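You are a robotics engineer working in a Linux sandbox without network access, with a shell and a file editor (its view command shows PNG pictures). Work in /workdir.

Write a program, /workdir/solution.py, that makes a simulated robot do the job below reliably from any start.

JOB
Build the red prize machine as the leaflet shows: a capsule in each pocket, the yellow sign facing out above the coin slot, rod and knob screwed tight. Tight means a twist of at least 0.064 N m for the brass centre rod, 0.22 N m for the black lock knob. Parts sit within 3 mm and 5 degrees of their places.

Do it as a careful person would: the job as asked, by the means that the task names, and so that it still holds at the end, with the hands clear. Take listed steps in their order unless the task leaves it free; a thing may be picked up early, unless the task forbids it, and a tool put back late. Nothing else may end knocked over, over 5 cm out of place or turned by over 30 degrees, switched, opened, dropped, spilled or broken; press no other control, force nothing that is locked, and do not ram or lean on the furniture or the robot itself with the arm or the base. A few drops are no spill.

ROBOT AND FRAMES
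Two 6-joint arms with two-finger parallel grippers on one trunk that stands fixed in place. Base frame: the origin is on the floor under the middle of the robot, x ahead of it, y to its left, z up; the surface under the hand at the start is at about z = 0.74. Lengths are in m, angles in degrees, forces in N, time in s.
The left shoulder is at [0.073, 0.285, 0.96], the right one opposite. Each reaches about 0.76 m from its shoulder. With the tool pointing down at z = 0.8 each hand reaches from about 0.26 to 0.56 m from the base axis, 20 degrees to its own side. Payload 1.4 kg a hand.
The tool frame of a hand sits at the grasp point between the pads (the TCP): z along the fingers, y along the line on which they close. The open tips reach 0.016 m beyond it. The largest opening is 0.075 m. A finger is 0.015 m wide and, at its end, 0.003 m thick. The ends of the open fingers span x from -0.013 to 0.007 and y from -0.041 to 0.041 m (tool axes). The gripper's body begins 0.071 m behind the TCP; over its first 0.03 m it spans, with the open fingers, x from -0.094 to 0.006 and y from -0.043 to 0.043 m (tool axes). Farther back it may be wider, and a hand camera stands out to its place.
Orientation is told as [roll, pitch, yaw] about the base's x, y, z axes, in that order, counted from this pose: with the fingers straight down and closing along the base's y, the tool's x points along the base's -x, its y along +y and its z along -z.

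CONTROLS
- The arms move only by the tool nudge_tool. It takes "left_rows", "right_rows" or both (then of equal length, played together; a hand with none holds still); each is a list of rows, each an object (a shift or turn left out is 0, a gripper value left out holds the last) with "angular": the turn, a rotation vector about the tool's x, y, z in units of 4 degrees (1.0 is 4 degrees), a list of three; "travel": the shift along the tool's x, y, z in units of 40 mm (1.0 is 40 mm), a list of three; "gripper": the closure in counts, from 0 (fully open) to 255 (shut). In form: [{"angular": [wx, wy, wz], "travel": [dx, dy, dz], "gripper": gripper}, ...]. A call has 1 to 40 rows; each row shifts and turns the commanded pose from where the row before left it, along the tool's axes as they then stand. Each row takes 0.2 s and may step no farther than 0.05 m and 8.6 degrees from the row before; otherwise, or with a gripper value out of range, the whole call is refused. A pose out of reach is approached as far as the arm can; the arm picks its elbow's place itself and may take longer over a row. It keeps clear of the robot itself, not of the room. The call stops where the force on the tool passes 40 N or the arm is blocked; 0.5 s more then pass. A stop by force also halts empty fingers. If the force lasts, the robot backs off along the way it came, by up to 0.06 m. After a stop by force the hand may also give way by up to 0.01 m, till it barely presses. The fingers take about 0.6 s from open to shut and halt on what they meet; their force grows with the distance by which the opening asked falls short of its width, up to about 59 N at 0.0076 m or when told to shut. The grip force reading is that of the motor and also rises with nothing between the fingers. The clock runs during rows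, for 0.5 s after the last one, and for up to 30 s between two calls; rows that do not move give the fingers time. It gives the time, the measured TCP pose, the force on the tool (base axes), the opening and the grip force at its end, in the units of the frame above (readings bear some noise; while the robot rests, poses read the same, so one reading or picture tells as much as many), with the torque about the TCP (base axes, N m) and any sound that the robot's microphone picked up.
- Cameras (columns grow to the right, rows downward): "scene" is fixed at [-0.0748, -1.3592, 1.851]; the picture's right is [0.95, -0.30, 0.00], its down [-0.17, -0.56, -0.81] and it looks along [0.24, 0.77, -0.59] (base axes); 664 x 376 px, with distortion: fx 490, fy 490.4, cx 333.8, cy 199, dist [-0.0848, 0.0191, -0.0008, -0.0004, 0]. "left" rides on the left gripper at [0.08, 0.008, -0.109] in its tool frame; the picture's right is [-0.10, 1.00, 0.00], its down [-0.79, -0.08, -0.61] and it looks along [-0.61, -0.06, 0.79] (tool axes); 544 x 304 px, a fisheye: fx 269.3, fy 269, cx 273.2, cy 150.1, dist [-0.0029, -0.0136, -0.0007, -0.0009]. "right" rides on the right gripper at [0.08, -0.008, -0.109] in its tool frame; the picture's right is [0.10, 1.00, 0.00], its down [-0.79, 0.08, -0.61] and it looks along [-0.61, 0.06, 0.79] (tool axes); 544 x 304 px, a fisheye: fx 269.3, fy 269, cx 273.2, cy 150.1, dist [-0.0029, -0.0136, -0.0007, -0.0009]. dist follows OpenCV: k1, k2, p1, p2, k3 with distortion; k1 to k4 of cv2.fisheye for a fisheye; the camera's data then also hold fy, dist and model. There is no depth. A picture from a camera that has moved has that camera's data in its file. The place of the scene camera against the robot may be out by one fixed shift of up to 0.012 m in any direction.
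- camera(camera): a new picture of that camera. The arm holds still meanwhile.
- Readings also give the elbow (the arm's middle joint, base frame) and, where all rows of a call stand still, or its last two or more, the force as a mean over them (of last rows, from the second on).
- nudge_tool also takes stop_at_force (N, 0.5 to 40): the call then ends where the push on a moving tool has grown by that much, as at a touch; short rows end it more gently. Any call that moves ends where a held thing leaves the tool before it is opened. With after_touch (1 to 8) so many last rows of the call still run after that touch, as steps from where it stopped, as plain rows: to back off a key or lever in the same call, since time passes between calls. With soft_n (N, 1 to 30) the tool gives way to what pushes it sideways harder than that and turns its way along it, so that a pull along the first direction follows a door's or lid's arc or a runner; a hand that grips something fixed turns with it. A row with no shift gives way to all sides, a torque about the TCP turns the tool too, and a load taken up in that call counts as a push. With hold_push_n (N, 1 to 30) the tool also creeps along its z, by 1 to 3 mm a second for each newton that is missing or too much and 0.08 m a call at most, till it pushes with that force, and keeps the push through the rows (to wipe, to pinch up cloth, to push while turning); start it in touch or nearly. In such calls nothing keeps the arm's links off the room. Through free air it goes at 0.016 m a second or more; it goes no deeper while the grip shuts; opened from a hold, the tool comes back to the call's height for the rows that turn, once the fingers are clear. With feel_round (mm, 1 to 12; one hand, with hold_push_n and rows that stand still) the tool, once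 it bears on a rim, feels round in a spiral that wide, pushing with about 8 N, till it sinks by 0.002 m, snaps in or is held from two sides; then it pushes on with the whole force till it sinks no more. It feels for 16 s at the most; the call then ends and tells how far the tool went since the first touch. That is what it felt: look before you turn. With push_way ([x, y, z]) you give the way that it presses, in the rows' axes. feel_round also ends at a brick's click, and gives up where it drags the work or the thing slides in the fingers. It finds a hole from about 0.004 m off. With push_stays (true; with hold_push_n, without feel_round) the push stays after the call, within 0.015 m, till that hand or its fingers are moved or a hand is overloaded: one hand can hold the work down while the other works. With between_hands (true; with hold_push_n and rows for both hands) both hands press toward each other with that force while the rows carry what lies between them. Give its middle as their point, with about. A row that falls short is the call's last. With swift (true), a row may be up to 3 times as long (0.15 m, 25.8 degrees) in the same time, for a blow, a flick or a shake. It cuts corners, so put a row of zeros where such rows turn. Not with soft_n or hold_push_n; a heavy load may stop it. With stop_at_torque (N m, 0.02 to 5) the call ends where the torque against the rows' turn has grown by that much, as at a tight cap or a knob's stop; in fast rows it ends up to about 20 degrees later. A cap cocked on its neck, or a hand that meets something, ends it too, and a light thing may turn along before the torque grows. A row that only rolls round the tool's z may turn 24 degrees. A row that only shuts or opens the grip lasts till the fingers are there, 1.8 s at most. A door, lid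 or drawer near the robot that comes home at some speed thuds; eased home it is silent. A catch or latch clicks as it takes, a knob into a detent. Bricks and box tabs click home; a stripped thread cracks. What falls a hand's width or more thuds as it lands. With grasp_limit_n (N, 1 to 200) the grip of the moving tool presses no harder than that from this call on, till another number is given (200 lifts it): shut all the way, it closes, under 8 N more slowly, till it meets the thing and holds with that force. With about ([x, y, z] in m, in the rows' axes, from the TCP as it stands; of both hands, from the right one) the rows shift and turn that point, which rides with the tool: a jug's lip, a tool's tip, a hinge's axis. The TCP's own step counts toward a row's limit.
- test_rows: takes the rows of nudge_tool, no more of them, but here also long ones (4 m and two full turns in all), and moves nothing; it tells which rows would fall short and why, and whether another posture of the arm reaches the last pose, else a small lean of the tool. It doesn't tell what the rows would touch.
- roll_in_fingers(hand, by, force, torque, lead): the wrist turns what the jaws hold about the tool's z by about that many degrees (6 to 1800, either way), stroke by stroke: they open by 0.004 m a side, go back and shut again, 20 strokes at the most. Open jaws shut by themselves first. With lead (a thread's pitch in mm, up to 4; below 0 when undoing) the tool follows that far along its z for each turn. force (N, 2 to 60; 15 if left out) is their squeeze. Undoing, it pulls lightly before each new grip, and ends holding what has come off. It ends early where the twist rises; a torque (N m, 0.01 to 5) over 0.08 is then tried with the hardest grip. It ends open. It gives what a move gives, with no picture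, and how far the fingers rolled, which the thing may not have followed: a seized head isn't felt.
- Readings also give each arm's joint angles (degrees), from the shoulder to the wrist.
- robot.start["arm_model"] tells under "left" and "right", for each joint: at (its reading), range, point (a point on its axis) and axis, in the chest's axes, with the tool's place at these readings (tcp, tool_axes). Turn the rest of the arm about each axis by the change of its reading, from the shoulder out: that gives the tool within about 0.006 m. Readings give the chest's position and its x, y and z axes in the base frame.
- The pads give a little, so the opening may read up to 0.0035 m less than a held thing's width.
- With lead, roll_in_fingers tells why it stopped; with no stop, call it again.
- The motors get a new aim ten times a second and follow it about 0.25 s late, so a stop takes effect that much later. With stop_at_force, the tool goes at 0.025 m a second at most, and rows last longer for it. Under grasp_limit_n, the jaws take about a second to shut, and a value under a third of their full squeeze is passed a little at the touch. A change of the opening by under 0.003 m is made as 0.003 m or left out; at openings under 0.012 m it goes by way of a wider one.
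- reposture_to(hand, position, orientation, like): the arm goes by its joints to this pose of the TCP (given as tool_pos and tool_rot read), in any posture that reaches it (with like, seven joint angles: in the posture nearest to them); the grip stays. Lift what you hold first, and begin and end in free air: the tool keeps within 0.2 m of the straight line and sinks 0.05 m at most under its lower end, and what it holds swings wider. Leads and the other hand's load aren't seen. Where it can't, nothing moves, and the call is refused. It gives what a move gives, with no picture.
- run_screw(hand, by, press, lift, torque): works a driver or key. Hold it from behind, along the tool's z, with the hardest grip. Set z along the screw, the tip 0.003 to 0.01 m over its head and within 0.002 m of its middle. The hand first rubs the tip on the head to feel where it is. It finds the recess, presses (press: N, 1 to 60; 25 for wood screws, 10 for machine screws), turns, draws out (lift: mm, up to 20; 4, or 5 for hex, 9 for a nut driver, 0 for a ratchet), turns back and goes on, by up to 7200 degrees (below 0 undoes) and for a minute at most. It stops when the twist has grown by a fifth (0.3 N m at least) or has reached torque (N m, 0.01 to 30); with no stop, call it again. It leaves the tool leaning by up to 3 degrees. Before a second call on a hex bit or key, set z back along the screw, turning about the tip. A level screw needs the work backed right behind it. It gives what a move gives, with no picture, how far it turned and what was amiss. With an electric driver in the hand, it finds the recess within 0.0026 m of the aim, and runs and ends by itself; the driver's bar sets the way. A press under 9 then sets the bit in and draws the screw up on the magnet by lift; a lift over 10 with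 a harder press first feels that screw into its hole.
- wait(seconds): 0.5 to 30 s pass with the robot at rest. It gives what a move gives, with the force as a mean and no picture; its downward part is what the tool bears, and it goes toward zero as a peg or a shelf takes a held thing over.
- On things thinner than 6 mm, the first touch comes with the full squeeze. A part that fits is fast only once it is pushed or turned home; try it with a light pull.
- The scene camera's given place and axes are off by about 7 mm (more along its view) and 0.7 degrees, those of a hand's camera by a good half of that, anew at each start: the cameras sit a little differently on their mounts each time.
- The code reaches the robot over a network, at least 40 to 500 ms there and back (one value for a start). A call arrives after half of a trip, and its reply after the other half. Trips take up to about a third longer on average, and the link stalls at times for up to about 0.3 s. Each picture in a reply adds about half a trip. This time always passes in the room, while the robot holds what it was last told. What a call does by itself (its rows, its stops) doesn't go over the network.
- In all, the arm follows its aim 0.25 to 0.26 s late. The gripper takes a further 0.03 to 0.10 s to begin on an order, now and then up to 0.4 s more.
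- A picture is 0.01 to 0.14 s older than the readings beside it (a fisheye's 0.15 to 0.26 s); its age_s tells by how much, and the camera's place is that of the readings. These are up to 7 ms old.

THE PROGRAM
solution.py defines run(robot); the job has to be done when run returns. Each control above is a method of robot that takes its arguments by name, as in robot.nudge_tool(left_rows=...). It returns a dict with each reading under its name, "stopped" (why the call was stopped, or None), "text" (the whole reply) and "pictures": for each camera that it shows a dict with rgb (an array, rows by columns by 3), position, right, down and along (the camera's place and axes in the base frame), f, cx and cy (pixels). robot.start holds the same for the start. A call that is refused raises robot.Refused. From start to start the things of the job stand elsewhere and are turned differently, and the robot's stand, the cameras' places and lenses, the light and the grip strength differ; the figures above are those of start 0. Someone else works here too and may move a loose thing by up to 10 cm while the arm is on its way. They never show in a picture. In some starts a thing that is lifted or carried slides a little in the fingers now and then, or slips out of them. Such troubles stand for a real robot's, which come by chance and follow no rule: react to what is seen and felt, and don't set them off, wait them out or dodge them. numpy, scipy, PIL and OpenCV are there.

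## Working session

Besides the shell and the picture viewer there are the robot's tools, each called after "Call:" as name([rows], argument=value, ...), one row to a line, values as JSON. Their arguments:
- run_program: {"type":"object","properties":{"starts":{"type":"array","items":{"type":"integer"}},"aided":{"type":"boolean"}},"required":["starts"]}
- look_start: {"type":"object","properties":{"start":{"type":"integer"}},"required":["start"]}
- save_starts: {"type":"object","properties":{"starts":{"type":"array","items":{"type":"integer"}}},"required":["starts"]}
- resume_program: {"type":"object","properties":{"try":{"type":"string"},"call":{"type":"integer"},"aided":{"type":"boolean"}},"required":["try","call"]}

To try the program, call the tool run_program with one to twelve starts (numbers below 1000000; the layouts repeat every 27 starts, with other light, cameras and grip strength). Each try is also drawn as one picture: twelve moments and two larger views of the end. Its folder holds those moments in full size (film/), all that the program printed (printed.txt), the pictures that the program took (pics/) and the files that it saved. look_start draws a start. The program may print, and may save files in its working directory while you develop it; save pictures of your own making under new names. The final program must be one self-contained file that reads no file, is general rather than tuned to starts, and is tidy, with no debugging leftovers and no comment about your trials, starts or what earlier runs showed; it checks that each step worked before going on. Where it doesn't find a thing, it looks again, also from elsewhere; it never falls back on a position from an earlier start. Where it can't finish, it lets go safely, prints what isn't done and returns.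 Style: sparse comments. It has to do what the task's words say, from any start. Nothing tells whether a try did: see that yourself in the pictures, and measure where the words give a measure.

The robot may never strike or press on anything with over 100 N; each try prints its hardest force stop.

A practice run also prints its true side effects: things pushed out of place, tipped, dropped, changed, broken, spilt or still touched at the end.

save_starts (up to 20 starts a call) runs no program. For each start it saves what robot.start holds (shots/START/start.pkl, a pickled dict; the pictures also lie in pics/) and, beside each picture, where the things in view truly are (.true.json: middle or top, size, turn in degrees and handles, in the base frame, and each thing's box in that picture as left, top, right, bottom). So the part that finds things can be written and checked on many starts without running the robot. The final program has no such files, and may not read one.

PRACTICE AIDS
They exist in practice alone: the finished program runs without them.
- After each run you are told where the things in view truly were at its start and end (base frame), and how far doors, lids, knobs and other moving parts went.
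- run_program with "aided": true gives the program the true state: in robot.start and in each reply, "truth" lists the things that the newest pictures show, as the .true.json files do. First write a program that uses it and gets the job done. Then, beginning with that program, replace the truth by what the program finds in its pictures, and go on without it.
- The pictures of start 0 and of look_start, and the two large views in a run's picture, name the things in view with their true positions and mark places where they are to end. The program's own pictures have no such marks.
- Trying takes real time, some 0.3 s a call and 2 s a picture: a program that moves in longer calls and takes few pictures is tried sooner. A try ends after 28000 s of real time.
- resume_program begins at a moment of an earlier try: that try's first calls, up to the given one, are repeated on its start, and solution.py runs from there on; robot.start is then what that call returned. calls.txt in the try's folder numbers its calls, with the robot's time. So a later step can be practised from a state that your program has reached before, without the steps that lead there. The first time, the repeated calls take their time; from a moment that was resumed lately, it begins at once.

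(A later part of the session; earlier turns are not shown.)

```bash
cd /workdir && cat src/f_rig.py src/g_find.py
```

```text
# ---------------------------------------------------------------- the robot

class Rig:
    """Moves the arms, takes pictures, and learns the arms' errors from every sight of the base."""

    def __init__(self, robot):
        self.robot = robot
        self.left, self.right = self.arms = [Arm(name) for name in HANDS]
        self.room = Room(self.arms)
        self.base = Body(BASE)
        self.belief = np.r_[np.zeros(3), CAL_MEAN, CAL_MEAN]
        self.doubt = np.diag(np.r_[1, 1, 1, CAL_SIGMA, CAL_SIGMA] ** 2)
        self.calibrated = False
        self.text = ""
        self.read(robot.start)
        for arm in self.arms:
            arm.aim = arm.joints
            self.view(arm, robot.start["pictures"][arm.name])

    def read(self, reply):
        self.text = reply.get("text", "")
        for arm in self.arms:
            rot = Rotation.from_euler("xyz", reply[arm.name + "_tool_rot"], degrees=True).as_matrix()
            arm.joints = arm.backward(frame(rot, reply[arm.name + "_tool_pos"]) @ DOWN)
            arm.opening = reply[arm.name + "_gripper_width"]
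            arm.force = np.array(reply[arm.name + "_contact_force"])
            if arm.held:
                arm.held.pose = arm.tool() @ arm.grasp

    def play(self, arm, path, opening=None, **options):
        """Aims at each row of joint readings in turn. False if something stopped the arm."""
        poses = arm.forward(np.vstack([arm.aim, path]))
        rows = []
        for a, b in zip(poses, poses[1:]):
            step = inverse(a) @ b
            travel, turn = step[:3, 3] / 0.04, rotvec(step[:3, :3]) / (4 * DEG)
            parts = 1 + int(max(np.linalg.norm(travel) / 1.2, np.linalg.norm(turn) / 2.1))
            rows += [{"travel": (rotation(-turn * 4 * DEG * i / parts) @ travel / parts).tolist(),
                      "angular": (turn / parts).tolist()} for i in range(parts)]
        if opening is not None:
            rows[0]["gripper"] = int(np.clip(round(255 * (1 - opening / 0.075)), 0, 255))
        for first in range(0, len(rows), 40):
            reply = self.robot.nudge_tool(**{arm.name + "_rows": rows[first:first + 40]}, **options)
            self.read(reply)
            if reply["stopped"] or "out of reach" in self.text:
                arm.aim = arm.joints
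                return False
        arm.aim = np.array(path[-1])
        return True

    def follow(self, arm, corners, pace=0.04, rest=1, **options):
        """Goes through joint readings on straight legs, easing in and out."""
        path = []
        for a, b in zip(corners, corners[1:]):
            for count in itertools.count(1):
                t = np.linspace(0, 1, count + 1)[:, None]
                leg = a + (b - a) * (0.5 * t + 0.5 * t * t * (3 - 2 * t))
                T = arm.forward(leg)
                turn = np.einsum("nij,nij->n", T[1:, :3, :3], T[:-1, :3, :3]).min()
                if np.linalg.norm(np.diff(T[:, :3, 3], axis=0), axis=1).max() < pace and turn > 1 + 2 * math.cos(pace * 3.4):
                    break
            path += list(leg[1:])
        return self.play(arm, path + [path[-1]] * rest, **options)

    def travel(self, arm, goal, opening=None):
        """Takes a free way to the joint readings goal. False if there is none."""
        corners = self.room.route(arm, goal)
        if corners is None:
            return False
        corners = np.vstack([arm.aim, corners[1:] + arm.lag])
        if self.follow(arm, corners, 0.03 if arm.held else 0.04, opening=opening):
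            return True
        legs = self.room.effort(corners[:-1], arm.joints) + self.room.effort(corners[1:], arm.joints)
        leg = np.argmin(legs - self.room.effort(corners[:-1], corners[1:]))
        self.follow(arm, np.vstack([arm.aim, corners[leg::-1]]), 0.02)
        return False

    def slide(self, arm, start, end, step=0.01, shake=0.0, **options):
        """Moves the tool straight from one pose to another; shaking frees the joints from sticking."""
        twist = twist_between(start, end)
        count = 1 + int(max(np.linalg.norm(twist[:3]), 0.15 * np.linalg.norm(twist[3:])) / step)
        path = arm.solve(np.array([nudged(start, twist * (i + 1) / count) for i in range(count)]))
        if arm.margin(path).min() < 0:
            raise Trouble(f"the {arm.name} arm does not reach")
        wobble = shake * (-1.0) ** (np.arange(count) // 2)
        return self.play(arm, np.vstack([path + np.outer(wobble, STICKING), path[-1]]) + arm.lag, **options)

    def settle(self, arm, pose, point=None, within=0.0007):
        """Brings the tool to pose with fading wobbles, which leave each joint in the middle of its play."""
        goal = arm.solve(pose)
        if arm.margin(goal) < 0:
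            raise Trouble(f"the {arm.name} arm does not reach")
        wobble = np.linspace(1.8, 0, 18) * (-1) ** np.arange(18)
        for _ in range(4):
            self.play(arm, goal + arm.lag + np.outer(np.r_[0, wobble], STICKING))
            miss = twist_between(arm.tool(), pose, point)
            if np.linalg.norm(miss * [1, 1, 0.5, 0.05, 0.05, 0.06]) < within:
                return
            arm.lag = np.clip(arm.lag + 0.7 * (goal - arm.joints), -2 * DEG, 2 * DEG)

    def fingers(self, arm, opening, force=None):
        self.play(arm, [arm.aim] * 2, opening, **({} if force is None else {"grasp_limit_n": force}))

    def view(self, arm, picture=None):
        view = View(picture or self.robot.camera(camera=arm.name)["pictures"][arm.name])
        if len(arm.mounts) < 12:
            arm.note_mount(inverse(arm.forward(arm.joints)) @ view.pose)
        view.arm, view.joints = arm, arm.backward(view.pose @ inverse(arm.mount))
        view.pose = arm.tool(view.joints) @ arm.lens()
        other = self.room.other(arm)
        view.blot([apply(arm.tool(view.joints), p) for p in finger_pieces(arm.opening)], [], 3 if self.calibrated else 9)
        balls = np.vstack([carried(other.tool(), HAND_BALLS), link_balls(other, other.joints)])
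        view.blot([apply(other.tool(), p) for p in finger_pieces(other.opening)], balls, 2 if self.calibrated else 20)
        return view

    def sighting(self, trace):
        """The base's pose before a camera, with the weight that it deserves."""
        view = trace.view
        motion = trace.motion(self.base.middle)
        cov = np.linalg.inv((motion.T * trace.sure) @ motion / Fit.NOISE ** 2 + np.diag([100.0] * 3 + [1.0] * 3))
        play = view.arm.play(view.joints, self.base.middle)
        return view.arm, view.joints, inverse(view.pose) @ self.base.pose, np.linalg.cholesky(np.linalg.inv(cov + play @ play.T)).T

    def learn(self, sightings, keep=True):
        """Updates the base's place and both arms' errors."""
        def misfit(x, arm, joints, seen, weight):
            base, cal = yawed(x[2], (x[0], x[1], TABLE)), x[spans[arm]]
            return weight @ twist_between(base, arm.tool(joints, cal) @ arm.lens(cal) @ seen, apply(base, BASE.middle))

        spans = {self.left: np.arange(3, 23), self.right: np.arange(23, 43)}
        self.belief[:3] = *self.base.pos[:2], heading(self.base.pose)
        x = np.r_[self.belief[:3], self.left.cal, self.right.cal]
        for _ in range(2 if self.calibrated else 4):
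            information = np.linalg.inv(self.doubt)
            slope = information @ (x - self.belief)
            for sighting in sightings:
                error = misfit(x, *sighting)
                rates = np.zeros((6, len(x)))
                for i in np.r_[0:3, spans[sighting[0]]]:
                    rates[:, i] = (misfit(x + 1e-6 * (np.arange(len(x)) == i), *sighting) - error) / 1e-6
                trust = 1 / (1 + error @ error / (12 if self.calibrated else 100))
                information += trust * rates.T @ rates
                slope += trust * rates.T @ error
            x = x - np.linalg.solve(information, slope)
        for arm, span in spans.items():
            arm.cal = x[span]
        self.base.pose = yawed(x[2], (x[0], x[1], TABLE))
        if keep:
            self.belief, self.doubt = x, np.linalg.inv(information)

    def loosen_base(self, by=0.003):
        self.doubt[:3, :3] += np.diag([by, by, by / 0.1]) ** 2

    def park(self, arm):
        for y in (0.45, 0.36):
            goal = arm.backward(shift(0.27, y * arm.side, 1.03) @ pitched(-15 * DEG) @ DOWN)
            if self.room.effort(arm.joints, goal) < 0.03 or self.travel(arm, goal):
                return

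    def look(self, arm, points, distance=(0.17, 0.24), elevation=(50, 85), liking=None, but=(), share=0.9):
        """Brings the camera to where it sees points, and takes a picture. None if it cannot."""
        q, cameras = self.room.outlooks(arm, points.mean(0), distance, elevation)
        merit = -self.room.effort(q, arm.joints) + (liking(q, cameras) if liking else 0)
        tries = 0
        for some in np.array_split(np.argsort(-merit), 1 + len(q) // 20):
            for i in some[self.room.clearance(arm, q[some]) > 0.018] if len(some) else ():
                if tries < 5 and self.room.exposed(arm, cameras[i, :3, 3], points, but) >= share:
                    tries += 1
                    if self.travel(arm, q[i]):
                        return self.view(arm)
        return None

    def frame_base(self, view, rough):
        """Moves the view till the base's edges match. Returns their trace, or None."""
        if rough:
            spots = table_grid(0.008).reshape(-1, 3)
            near = red_boxes(view, 0.07, DECK, spots[np.linalg.norm(spots - self.base.pos, axis=1) < 0.09])
            if near:
                turn = wrap(heading(near[0]) - heading(self.base.pose), math.pi / 2)
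                view.pose = self.base.pose @ inverse(yawed(heading(self.base.pose) + turn, near[0][:3, 3])) @ view.pose
            orbit = np.vstack([skew(self.base.middle - view.eye), np.eye(3)]) * 2 * DEG
            Fit([view], [self.base], {view: np.hstack([spread(6, 6, 6, 0.3, 0.3, 0.3), orbit])}, self.room.bodies)
        fit = Fit([view], [self.base], {view: spread(4, 4, 4, 1, 1, 1)}, self.room.bodies)
        share, count = fit.support(self.base)
        return fit.traces[0] if share > 0.7 and count > 80 else None

    def find_base(self):
        spots = table_grid(0.01).reshape(-1, 3)
        for (x, y), arm in itertools.product(((0.45, 0), (0.62, 0), (0.33, 0), (0.5, -0.2), (0.5, 0.2)), self.arms[::-1]):
            self.park(self.room.other(arm))
            view = self.look(arm, np.array([[x, y, TABLE + DECK]]), (0.32, 0.45), (45, 85))
            for pose in red_boxes(view, 0.07, DECK, spots)[:3] if view else ():
                self.base.pose, view.pose = pose, arm.tool(view.joints) @ arm.lens()
                trace = self.frame_base(view, True)
                if trace:
                    self.room.bodies.append(self.base)
                    return self.learn([self.sighting(trace)], keep=False)
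        raise Trouble("the base is not to be seen")

    def calibrate(self, count):
        """Looks at the base from many postures of each arm. Returns the views."""
        sightings, views = [], []
        for arm in self.arms[::-1]:
            self.park(self.room.other(arm))
            used = []

            def unlike(q, cameras):
                if len(used) < 2 and not self.calibrated or not used:
                    return -3 * np.linalg.norm(cameras[:, :3, 3] - self.base.middle, axis=1)
                return np.linalg.norm((q[:, None] - used) * [1, 1, 1, 1, 1.3, 0.5], axis=-1).min(1)

            for _ in range(2 * count):
                deck = apply(self.base.pose, [(x, y, DECK + 0.001) for x, y in CORNERS])
                view = self.look(arm, deck, (0.2, 0.42), (35, 85), unlike, share=0.5)
                trace = view and self.frame_base(view, len(used) < 4 and not self.calibrated)
                if trace:
                    used.append(view.joints)
                    views.append(view)
                    sightings.append(self.sighting(trace))
                    self.learn(sightings, keep=False)
                if len(used) == count:
                    break
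            if len(used) < count / 2:
                raise Trouble(f"the {arm.name} hand got no good look at the base")
        self.learn(sightings)
        self.calibrated = True
        for view in views:
            view.pose = view.arm.tool(view.joints) @ view.arm.lens()
        return views

    def glance(self, x, y):
        """A picture, from high up, of the table round this place."""
        for arm in sorted(self.arms, key=lambda arm: -y * arm.side):
            self.park(self.room.other(arm))
            view = self.look(arm, np.array([[x, y, TABLE]]), (0.3, 0.46), (48, 88), share=0,
                             liking=lambda q, cameras: np.abs(cameras[:, 1, 0]) + self.room.rng.uniform(0, 0.4, len(q)))
            if view:
                return [view]
        return []

    def track(self, views):
        """Follows the base in these pictures. False if it is not where it was."""
        free = {view: view.arm.play(view.joints, view.eye) for view in views}
        before = self.base.pose
        fit = Fit(views, [self.base], {**free, self.base: spread(2, 2, 0, 0, 0, 1)}, self.room.bodies)
        good = [t for t in fit.traces if fit.support(self.base, t.view)[0] > 0.6 and t.sure.sum() > 50]
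        if good:
            sightings = [self.sighting(trace) for trace in good]
            if np.abs(twist_between(before, self.base.pose) * [1, 1, 0, 0, 0, 0.1]).max() > 0.0015:
                self.loosen_base()
            else:
                self.base.pose = before
            self.learn(sightings)
        else:
            fit.undo()
        for view in views:
            view.pose = view.arm.tool(view.joints) @ view.arm.lens()
        return bool(good)


# ---------------------------------------------------------------- finding things

LOOKOUTS = [(0.4, 0.05), (0.4, 0.33), (0.62, 0.3), (0.62, -0.05), (0.62, -0.3), (0.4, -0.33)]


def own_axes(body, twists):
    """Twists given in a body's axes about its origin, as twists in base axes about its middle."""
    shifts, turns = body.pose[:3, :3] @ twists[:3], body.pose[:3, :3] @ twists[3:]
    return np.vstack([shifts - skew(body.middle - body.pos) @ turns, turns])


class Finder(Rig):
    """Finds the kit on the table, and finds a thing again when it has been moved."""

    def refine(self, views, free, fixed=()):
        """Fits the free bodies, and the cameras within their play."""
        cameras = {view: view.arm.play(view.joints, view.eye) for view in views}
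        return Fit(views, list(free) + list(fixed), {**cameras, **free}, self.room.bodies)

    def riders(self, holder):
        return [body for body in self.room.bodies if body.holder is holder]

    def clearest(self, views, body, count=4):
        """The views that show the body best."""
        top = apply(body.pose, body.shape.skin[body.shape.skin[:, 2] > 0.3 * body.shape.height])
        others = [other for other in self.room.bodies if other is not body and other.holder is not body]
        merit = np.array([view.sees(top, others).mean() ** 2 * (view.eye - body.middle)[2]
                          / np.linalg.norm(view.eye - body.middle) ** 3 for view in views])
        return [views[i] for i in np.argsort(-merit)[:count] if merit[i] > 0.15 * merit.max()]

    def spot(self, thing, views, **area):
        """Searches the views for a thing that stands on the table. False if it is not seen."""
        before, others = thing.pose, [b for b in self.room.standing() if b is not thing and b.holder is None]
        for score, pose in PATTERNS[thing.shape].search(views, **area):
            thing.pose = pose
            if score > 0.25 and all(other.distance(thing.middle) > 0.012 for other in others):
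                some = self.clearest(views, thing)
                for doubt in (1.0, 0.4):
                    fit = self.refine(some, {thing: doubt * spread(6, 6, 0, 0, 0, 5)}, self.riders(thing))
                share, count = fit.support(thing)
                self.note('spot %.2f' % score, fit, thing)
                if share > 0.55 and count > 30:
                    return True
        thing.pose = before
        return False

    def search(self, things, views, places):
        """Finds the things in these views, and in more of them taken round the given places."""
        floor, self.room.floor = self.room.floor, TABLE + 0.145
        try:
            for scatter in (0.0, 0.05, 0.1):
                for place in places:
                    views = views + self.glance(*self.room.rng.normal(place, scatter))
                things = [thing for thing in things if not (views and self.spot(thing, views))]
                if not things:
                    return views
                places = LOOKOUTS if scatter else places
        finally:
            self.room.floor = floor
        raise Trouble(f"the {things[0].name} is not to be seen")

    def survey(self):
        """Finds the base, calibrates both arms on it, and finds all else."""
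        self.find_base()
        views = self.calibrate(8)
        things = [Body(shape, shift(z=-9)) for shape in PATTERNS]
        self.room.bodies += things + [Body(shape, seat, thing) for thing in things for shape, seat in SLOTS.get(thing.shape, ())]
        views = self.search(things, views, LOOKOUTS)
        self.room.stake_out()
        for pane in self.every(SIGN, PANE):
            self.refine(self.clearest(views, pane), {pane: own_axes(pane, spread(0.5, 0.5, 0, 2.5, 0, 0))})
        self.find_front(views)

    def every(self, *shapes):
        return [body for body in self.room.bodies if body.shape in shapes]

    def find_front(self, views):
        """Turns the model of the base so that its coin plate is on the one side that is not red."""
        plate = np.array(list(itertools.product(np.linspace(-0.027, 0.027, 7), [-0.0745], np.linspace(0.01, 0.08, 9))))
        others = [body for body in self.room.bodies if body is not self.base]
        for attempt in range(7):
            evidence = np.zeros(4)
            for (i, angle), view in itertools.product(enumerate(QUARTERS), views):
                pose = self.base.pose @ yawed(angle)
                points = apply(pose, plate)
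                seen = view.sees(points, others) & (unit(points - view.eye) @ pose[:3, 1] > 0.2)
                evidence[i] += ((1 - 2 * redness(view.colours(view.project(points)[None])[0])) * seen).mean()
            order = np.argsort(-evidence)
            self.note('front %s' % evidence)
            if evidence[order[0]] - evidence[order[1]] > 0.5 and evidence[order[0]] > -0.2:
                self.base.pose = self.base.pose @ yawed(QUARTERS[order[0]])
                return
            side = self.base.pose @ yawed(QUARTERS[order[attempt % 2]])
            for arm in sorted(self.arms, key=lambda arm: arm.side * side[1, 1]):
                self.park(self.room.other(arm))
                view = self.look(arm, apply(side, plate[::8]), (0.18, 0.4), (20, 70), share=0.6)
                if view:
                    views = views + [view]
                    break
        raise Trouble("the base's coin slot is not to be seen")

    def follow_base(self):
        """Finds the base again after it has been moved."""
        before = self.base.pose
        spots = table_grid(0.008).reshape(-1, 3)
        spots = spots[np.linalg.norm(spots - self.base.pos, axis=1) < 0.14]
        for _ in range(4):
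            views = self.glance(*before[:2, 3])
            found = [yawed(heading(before) + wrap(heading(pose) - heading(before), math.pi / 2), pose[:3, 3])
                     for view in views for pose in red_boxes(view, 0.07, DECK, spots)]
            for self.base.pose in [before] + found if views else ():
                for doubt in (1.0, 0.3):
                    fit = self.refine(views, {self.base: doubt * spread(7, 7, 0, 0, 0, 5)})
                self.note('base', fit, self.base)
                if fit.support(self.base)[0] > 0.7 and fit.support(self.base)[1] > 80:
                    return self.loosen_base(0.006)
            self.base.pose = before
        raise Trouble("the base is not to be seen")

    def note(self, *what):
        pass
```

```bash
cd /workdir && cat src/h_work.py
```

```text
# ---------------------------------------------------------------- handling

def grips(heights, tilts, turns, sideways=(0,)):
    """Tool poses in a part's frame, with their costs; heights and sideways map values to costs."""
    poses, costs = [], []
    for (z, z_cost), tilt, turn, x in itertools.product(heights.items(), tilts, turns, sideways):
        lowest = 0.016 * math.cos(tilt * DEG) + 0.007 * abs(math.sin(tilt * DEG))
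        poses.append(yawed(turn * DEG, (0, 0, z + lowest)) @ shift(x) @ pitched(-tilt * DEG) @ DOWN)
        costs.append(z_cost + (abs(tilt - 8) / 30) ** 2 + abs(x) * 30)
    return np.array(poses), np.array(costs)


class Kind:
    """How one kind of part is taken, carried and put in.

    width and gape are the fingers' openings on it and round it; draw lifts it out of its rack;
    entry is its height over its seat at the first touch, short the height at which it is let go;
    span is the half length that has to line up; loose and seated tell how it may lie off."""

    def __init__(self, holds, width, gape, force, draw, entry, loose, seated=None, short=0.0, span=0.0):
        self.holds, self.costs = holds
        self.width, self.gape, self.force = width, gape, force
        self.draw, self.entry, self.short, self.span = draw, entry, short, span
        self.loose, self.seated = spread(*loose), spread(*seated or (1, 1, 0, 0, 0, 0))


PITCH, THREAD = 0.00125, {ROD: 0.0075, KNOB: 0.008}
PECKS = 0.001 * np.array([(0, 0), (0, 0), (1, 0), (-1, 0), (0, 1), (0, -1), (1, 1), (-1, -1), (1, -1), (-1, 1)])
ROUND, SQUARE, TILTS = range(0, 360, 15), range(0, 360, 90), range(-10, 71, 10)
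KINDS = {
    WHEEL: Kind(grips({0.017: 0}, TILTS, ROUND), 0.024, 0.045, 40, 0.03, 0.01, (4, 4, 0, 0, 0, 4), (0.5, 0.5, 0, 0, 0, 2),
                span=0.015),
    CAPSULE: Kind(grips({0.013: 0}, TILTS, ROUND), 0.028, 0.04, 14, 0.03, 0.014, (3, 3, 0, 0, 0, 0), short=0.005),
    ROD: Kind(grips({0.085: 0}, TILTS, ROUND), 0.012, 0.028, 40, 0.045, 0.027, (3, 3, 0, 1, 1, 0), (0.4, 0.4, 0, 0.1, 0.1, 0)),
    POST: Kind(grips({0.062: 0, 0.085: 0.4}, TILTS, SQUARE), 0.014, 0.028, 50, 0.045, 0.024, (3, 3, 0, 1, 1, 2),
               (0.6, 0.6, 0, 0.2, 0.2, 1.5), span=0.01),
    PANE: Kind(grips({0.07: 0, 0.08: 0.3}, range(-40, 71, 10), (0, 180), (0, -0.015)), 0.003, 0.018, 60, 0.035, 0.1,
               (3, 3, 0, 2, 0.3, 1.5), span=0.053),
    LID: Kind(grips({0.0125: 0}, TILTS, ROUND), 0.034, 0.055, 60, 0.03, 0.041, (4, 4, 0, 0, 0, 3), span=0.05),
    KNOB: Kind(grips({0.003: 0}, TILTS, ROUND), 0.03, 0.05, 35, 0.03, 0.005, (4, 4, 0, 0, 0, 0)),
}
KINDS[SIGN] = KINDS[PANE]
KINDS[BASE] = Kind(grips({DECK + 0.0015: 0}, TILTS, SQUARE), 0.022, 0.042, 60, 0, 0, (4, 4, 0, 0, 0, 3))
KINDS[PANE_RACK] = Kind(grips({0.075: 0}, range(-40, 71, 10), (0, 180), (0, -0.02, -0.04)), 0.003, 0.024, 60, 0, 0,
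                        (4, 4, 0, 0, 0, 3))
WALLS = [yawed(angle) @ shift(0, -CORNER, DECK) for angle in QUARTERS]


class Worker(Finder):
    """Takes parts and puts them in their seats."""

    def confirm(self, view, part, doubt=1.0):
        """Fits a part that is not in the fingers. False if the picture does not show it there."""
        fits = []
        if part.holder not in (None, self.base):
            fits.append(self.refine([view], {part.holder: doubt * spread(4, 4, 0, 0, 0, 3)}, self.riders(part.holder)))
            doubt = 0.5
        fits.append(self.refine([view], {part: own_axes(part, doubt * KINDS[part.shape].loose)}))
        share, count = fits[-1].support(part)
        self.note('confirm', fits[-1], part)
        if share < 0.5 or count < 15:
            for fit in fits[::-1]:
                fit.undo()
            return False
        return True

    def locate(self, arm, part):
        """Takes a close look at a part, and searches for it if it is not where it was."""
        for attempt in range(4):
            top = part.skin[part.shape.skin[:, 2] > part.shape.height - 0.01]
            self.park(self.room.other(arm))
            view = self.look(arm, top, (0.16, 0.3 + 0.04 * attempt), (45, 80), but=[part], share=0.9 - 0.1 * attempt,
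                             liking=lambda q, cameras: -6 * np.linalg.norm(cameras[:, :3, 3] - part.middle, axis=1))
            if view and self.confirm(view, part):
                return
            thing = part.holder or part
            if thing is self.base:
                self.follow_base()
            elif thing.shape in PATTERNS:
                self.search([thing], [], [thing.pos[:2]] * 2)
        raise Trouble(f"the {part.name} is not to be seen")

    def choose(self, part, seats, turn=0.0):
        """The arm, hold and seat that suit best, or None."""
        kind = KINDS[part.shape]
        options = []
        for arm in self.arms:
            taking = np.array([arm.solve(shift(z=z) @ part.pose @ kind.holds) for z in (0, kind.draw, self.rise(part))])
            for seat in seats:
                putting = np.array([arm.solve(self.base.pose @ seat @ yawed(a, UP * z) @ kind.holds)
                                    for a, z in ((-turn, kind.short), (-turn / 2, kind.entry / 2), (0, kind.entry + 0.012))])
                margin = np.minimum(arm.margin(taking).min(0), arm.margin(putting).min(0))
                cost = kind.costs + 8 / np.maximum(margin, 1) + 0.3 * self.room.effort(taking[0], putting[0])
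                options += [(cost[i], arm, i, seat, np.vstack([taking[:, i], putting[:, i]])) for i in np.flatnonzero(margin > 3)]
        best = None
        for cost, arm, i, seat, q in sorted(options, key=lambda option: option[0])[:400]:
            if best and cost > best[0]:
                break
            room = self.room.clearance(arm, q, kind.gape, [part], loaded=False, alone=True)
            cost += 0.004 / max(room[[1, 2, 4, 5]].min(), 1e-4)
            if room.min() > 0.0015 and (best is None or cost < best[0]):
                best = cost, arm, kind.holds[i], seat
        return best and best[1:]

    @staticmethod
    def rise(part):
        """How far above its hold the hand comes in."""
        return part.shape.height - KINDS[part.shape].holds[:, 2, 3].min() + 0.025

    def go(self, arm, pose, opening=None):
        goal = arm.solve(pose)
        if self.room.clearance(arm, goal)[0] < min(0.02, self.room.clearance(arm, goal, alone=True)[0]):
            self.park(self.room.other(arm))
        if not self.travel(arm, goal, opening):
            self.park(self.room.other(arm))
            if not self.travel(arm, goal, opening):
                raise Trouble(f"no way for the {arm.name} arm")

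    def grip(self, arm, part, hold, gape):
        """Comes down on a part and shuts the fingers on it."""
        kind = KINDS[part.shape]
        above = shift(z=self.rise(part))
        self.go(arm, above @ part.pose @ hold, gape)
        self.settle(arm, above @ part.pose @ hold, within=0.0015)
        if not self.confirm(self.view(arm), part, 0.4):
            raise Trouble(f"the {part.name} is not under the hand")
        self.slide(arm, above @ part.pose @ hold, shift(z=0.002) @ part.pose @ hold, 0.008)
        self.settle(arm, part.pose @ hold, within=0.0012)
        self.fingers(arm, 0, kind.force)
        if abs(arm.opening - kind.width + 0.001) > 0.003:
            self.withdraw(arm, part, gape)
            raise Trouble(f"the fingers missed the {part.name}")

    def withdraw(self, arm, part, gape):
        self.play(arm, [arm.joints + arm.lag] * 2)
        self.fingers(arm, gape)
        self.slide(arm, arm.tool(), shift(z=self.rise(part)) @ arm.tool(), 0.008)

    def fetch(self, part, seats, turn=0.0):
        """Takes the part with a hold that suits one of the seats. Returns the arm and that seat."""
        choice = self.choose(part, seats, turn)
        if choice:
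            self.locate(choice[0], part)
            choice = self.choose(part, seats, turn)
        if not choice:
            raise Trouble(f"no hold on the {part.name} brings it to its place")
        arm, hold, seat = choice
        kind = KINDS[part.shape]
        self.note('fetch %s %s tilt %.0f' % (part.name, arm.name, lean(hold @ DOWN) / DEG))
        self.grip(arm, part, hold, kind.gape)
        arm.grasp = inverse(arm.tool()) @ part.pose
        arm.grasp[1, 3] -= (arm.grasp @ np.r_[hold[:3, 3], 1])[1]
        start = part.pose @ hold
        arm.held, arm.source = part, (part.holder, part.seat)
        part.holder, part.seat = None, part.pose
        self.slide(arm, start, shift(z=kind.draw) @ start, 0.006)
        return arm, seat

    def watch(self, arm, points):
        """The other hand looks at points from the side."""
        watcher = self.room.other(arm)
        own = unit(((arm.tool() @ arm.lens())[:3, 3] - points.mean(0)) * [1, 1, 0])

        def crosswise(q, cameras):
            rays = cameras[:, :3, 3] - points.mean(0)
            return -0.6 * np.abs(unit(rays * [1, 1, 0]) @ own) - 6 * np.linalg.norm(rays, axis=1)

        if watcher.opening < 0.07:
            self.fingers(watcher, 0.075)
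        return self.look(watcher, points, (0.16, 0.32), (25, 60), crosswise, share=0.7)

    def measure(self, arm, views, doubt=1.0, anchors=()):
        """Finds how the held part, and the seated parts that are to take it, lie against the machine."""
        part = arm.held
        self.track(views)
        tool = arm.tool()
        part.pose = tool @ arm.grasp
        shifts, turns = np.split(doubt * spread(1.5, 0.6, 1.5, 0.8, 2, 1), 2)
        shifts, turns = tool[:3, :3] @ shifts, tool[:3, :3] @ turns
        free = {body: own_axes(body, doubt * KINDS[body.shape].seated) for body in anchors}
        free[part] = np.vstack([shifts - skew(part.middle - tool[:3, 3]) @ turns, turns])
        fit = self.refine(views, free, [self.base])
        arm.grasp = inverse(tool) @ part.pose
        return fit

    def aimed(self, arm, seat, height):
        """The tool's pose with the held part that high over its seat."""
        return self.base.pose @ shift(z=height) @ seat @ inverse(arm.grasp)

    def offset(self, part, seat):
        """The twist from the seat to the part, in the seat's axes."""
        return twist_between(np.eye(4), inverse(self.base.pose @ seat) @ part.pose)

    def trued(self, seat, anchors):
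        """The seat, moved to where the parts that form it stand."""
        if not anchors:
            return seat
        if anchors[0].shape is WHEEL:
            wheel = anchors[0].seat
            return yawed(wrap(heading(wheel), math.pi / 2), (*wheel[:2, 3], 0)) @ seat
        tops = np.array([apply(body.seat, (0, 0, body.shape.height))[:2] for body in anchors])
        turn = 0.0
        if len(anchors) > 1:
            found, meant = (p - p.mean(0) for p in (tops @ [1, 1j], np.sign(tops) @ [1, 1j]))
            turn = np.angle(found @ meant.conj())
        return yawed(heading(seat) + turn, (*tops.mean(0), seat[2, 3]))

    def hover(self, arm, seat, anchors=(), side=None, aside=np.eye(4)):
        """Brings the held part just over its seat, watched by both cameras. Returns the true seat."""
        part, watcher = arm.held, self.room.other(arm)
        kind = KINDS[part.shape]
        for turn in range(4):
            views = [self.view(arm)] + ([self.view(watcher)] if side else [])
            fit = self.measure(arm, views, 0.4 if turn else 1.0, anchors)
            true = self.trued(seat, anchors) @ aside
            off = self.offset(part, true)
            self.note("hover", fit, part, off)
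            if turn and (turn == 3 or np.linalg.norm(off * [1, 1, 0, 0.02, 0.02, kind.span]) < 0.0007):
                return true
            self.settle(arm, self.aimed(arm, true, kind.entry + 0.004), part.pos)

    def lower(self, arm, seat, end):
        """Lets the held part down till it is that high over its seat or comes to bear. Returns its height."""
        kind = KINDS[arm.held.shape]
        aim = height = self.offset(arm.held, seat)[2]
        while height > end + 0.001 and height - aim < 0.009:
            step = 0.009 if height > kind.entry - 0.008 else 0.016
            start, aim = aim, max(min(aim, height) - step, min(end - 0.003, aim - 0.004))
            self.slide(arm, self.aimed(arm, seat, start), self.aimed(arm, seat, aim), step / 6, shake=0.8)
            height = self.offset(arm.held, seat)[2]
            self.note("low %.1f" % (aim * 1e3), None, None, self.offset(arm.held, seat))
        return height

    def insert(self, arm, seat, anchors=()):
        """Puts the held part in. Where it lands on a rim, lifts it, looks again and tries next to it."""
        part = arm.held
        kind = KINDS[part.shape]
        self.go(arm, self.aimed(arm, seat, kind.entry + 0.01))
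        side = self.watch(arm, apply(self.base.pose @ seat, circle(max(kind.span, 0.008), kind.entry + 0.005, 0.02)[:, :3]))
        for x, y in PECKS:
            true = self.hover(arm, seat, anchors, side, shift(x, y))
            if self.lower(arm, true, kind.short) < kind.short + 0.003:
                return true @ shift(-x, -y)
            self.play(arm, [arm.joints + arm.lag] * 2)
            self.slide(arm, arm.tool(), self.aimed(arm, true, kind.entry + 0.006), 0.005)
        raise Trouble(f"the {part.name} does not go in")

    def release(self, arm, holder=None, seat=None):
        part, arm.held = arm.held, None
        part.holder, part.seat = holder, part.pose if seat is None else seat
        self.withdraw(arm, part, KINDS[part.shape].gape)

    def sweep(self, arm, grip, start, end, rise=(0, 0), **options):
        """Swings the tool round the machine's axis. Returns the angle reached, and whether that is the end."""
        count = 2 + int(abs(end - start) / (8 * DEG))
        poses = [self.base.pose @ yawed(a, UP * z) @ grip for a, z in np.linspace((start, rise[0]), (end, rise[1]), count)]
        through = self.play(arm, arm.solve(np.array(poses)) + arm.lag, **options)
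        return end + wrap(heading(arm.tool() @ inverse(poses[-1]))), through

    def stroke(self, arm, part, grip):
        """The widest free span of angles round the machine's axis."""
        angles = np.arange(-36, 37) * 5 * DEG
        q = arm.solve(np.array([self.base.pose @ yawed(a) @ grip for a in angles]))
        free = arm.margin(q) > 5
        free[free] = self.room.clearance(arm, q[free], KINDS[part.shape].gape, [part], loaded=False) > 0.002
        low = high = 36
        while low > 0 and free[low - 1] and low > 4:
            low -= 1
        while high < 72 and free[high + 1] and high - low < 34:
            high += 1
        return angles[high], angles[low]

    def screw(self, arm, torque):
        """Turns the held part clockwise, stroke by stroke, till it resists with that torque."""
        part = arm.held
        kind = KINDS[part.shape]
        grip = inverse(self.base.pose) @ arm.tool()
        high, low = self.stroke(arm, part, grip)
        turned = -self.sweep(arm, grip, 0, low, (-0.005, -0.005))[0]
        angle, stops = -turned, 0
        arm.held = None
        while stops < 2:
            if turned > 10 * 2 * math.pi:
                raise Trouble(f"the {part.name} does not come tight")
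            sunk = -PITCH * min(turned / (2 * math.pi), 6)
            self.fingers(arm, kind.gape)
            self.sweep(arm, grip, angle, high, (sunk, sunk))
            self.settle(arm, self.base.pose @ yawed(high, UP * sunk) @ grip, within=0.0015)
            self.fingers(arm, 0, kind.force)
            angle, through = self.sweep(arm, grip, high, low, (sunk, sunk - 0.001), stop_at_torque=torque)
            turned += high - angle
            stops = 0 if through else stops + 1
            self.note("stroke", None, None, np.array([turned / DEG / 1000, arm.opening, 0, angle, 0, 0]))
        arm.held = part
```

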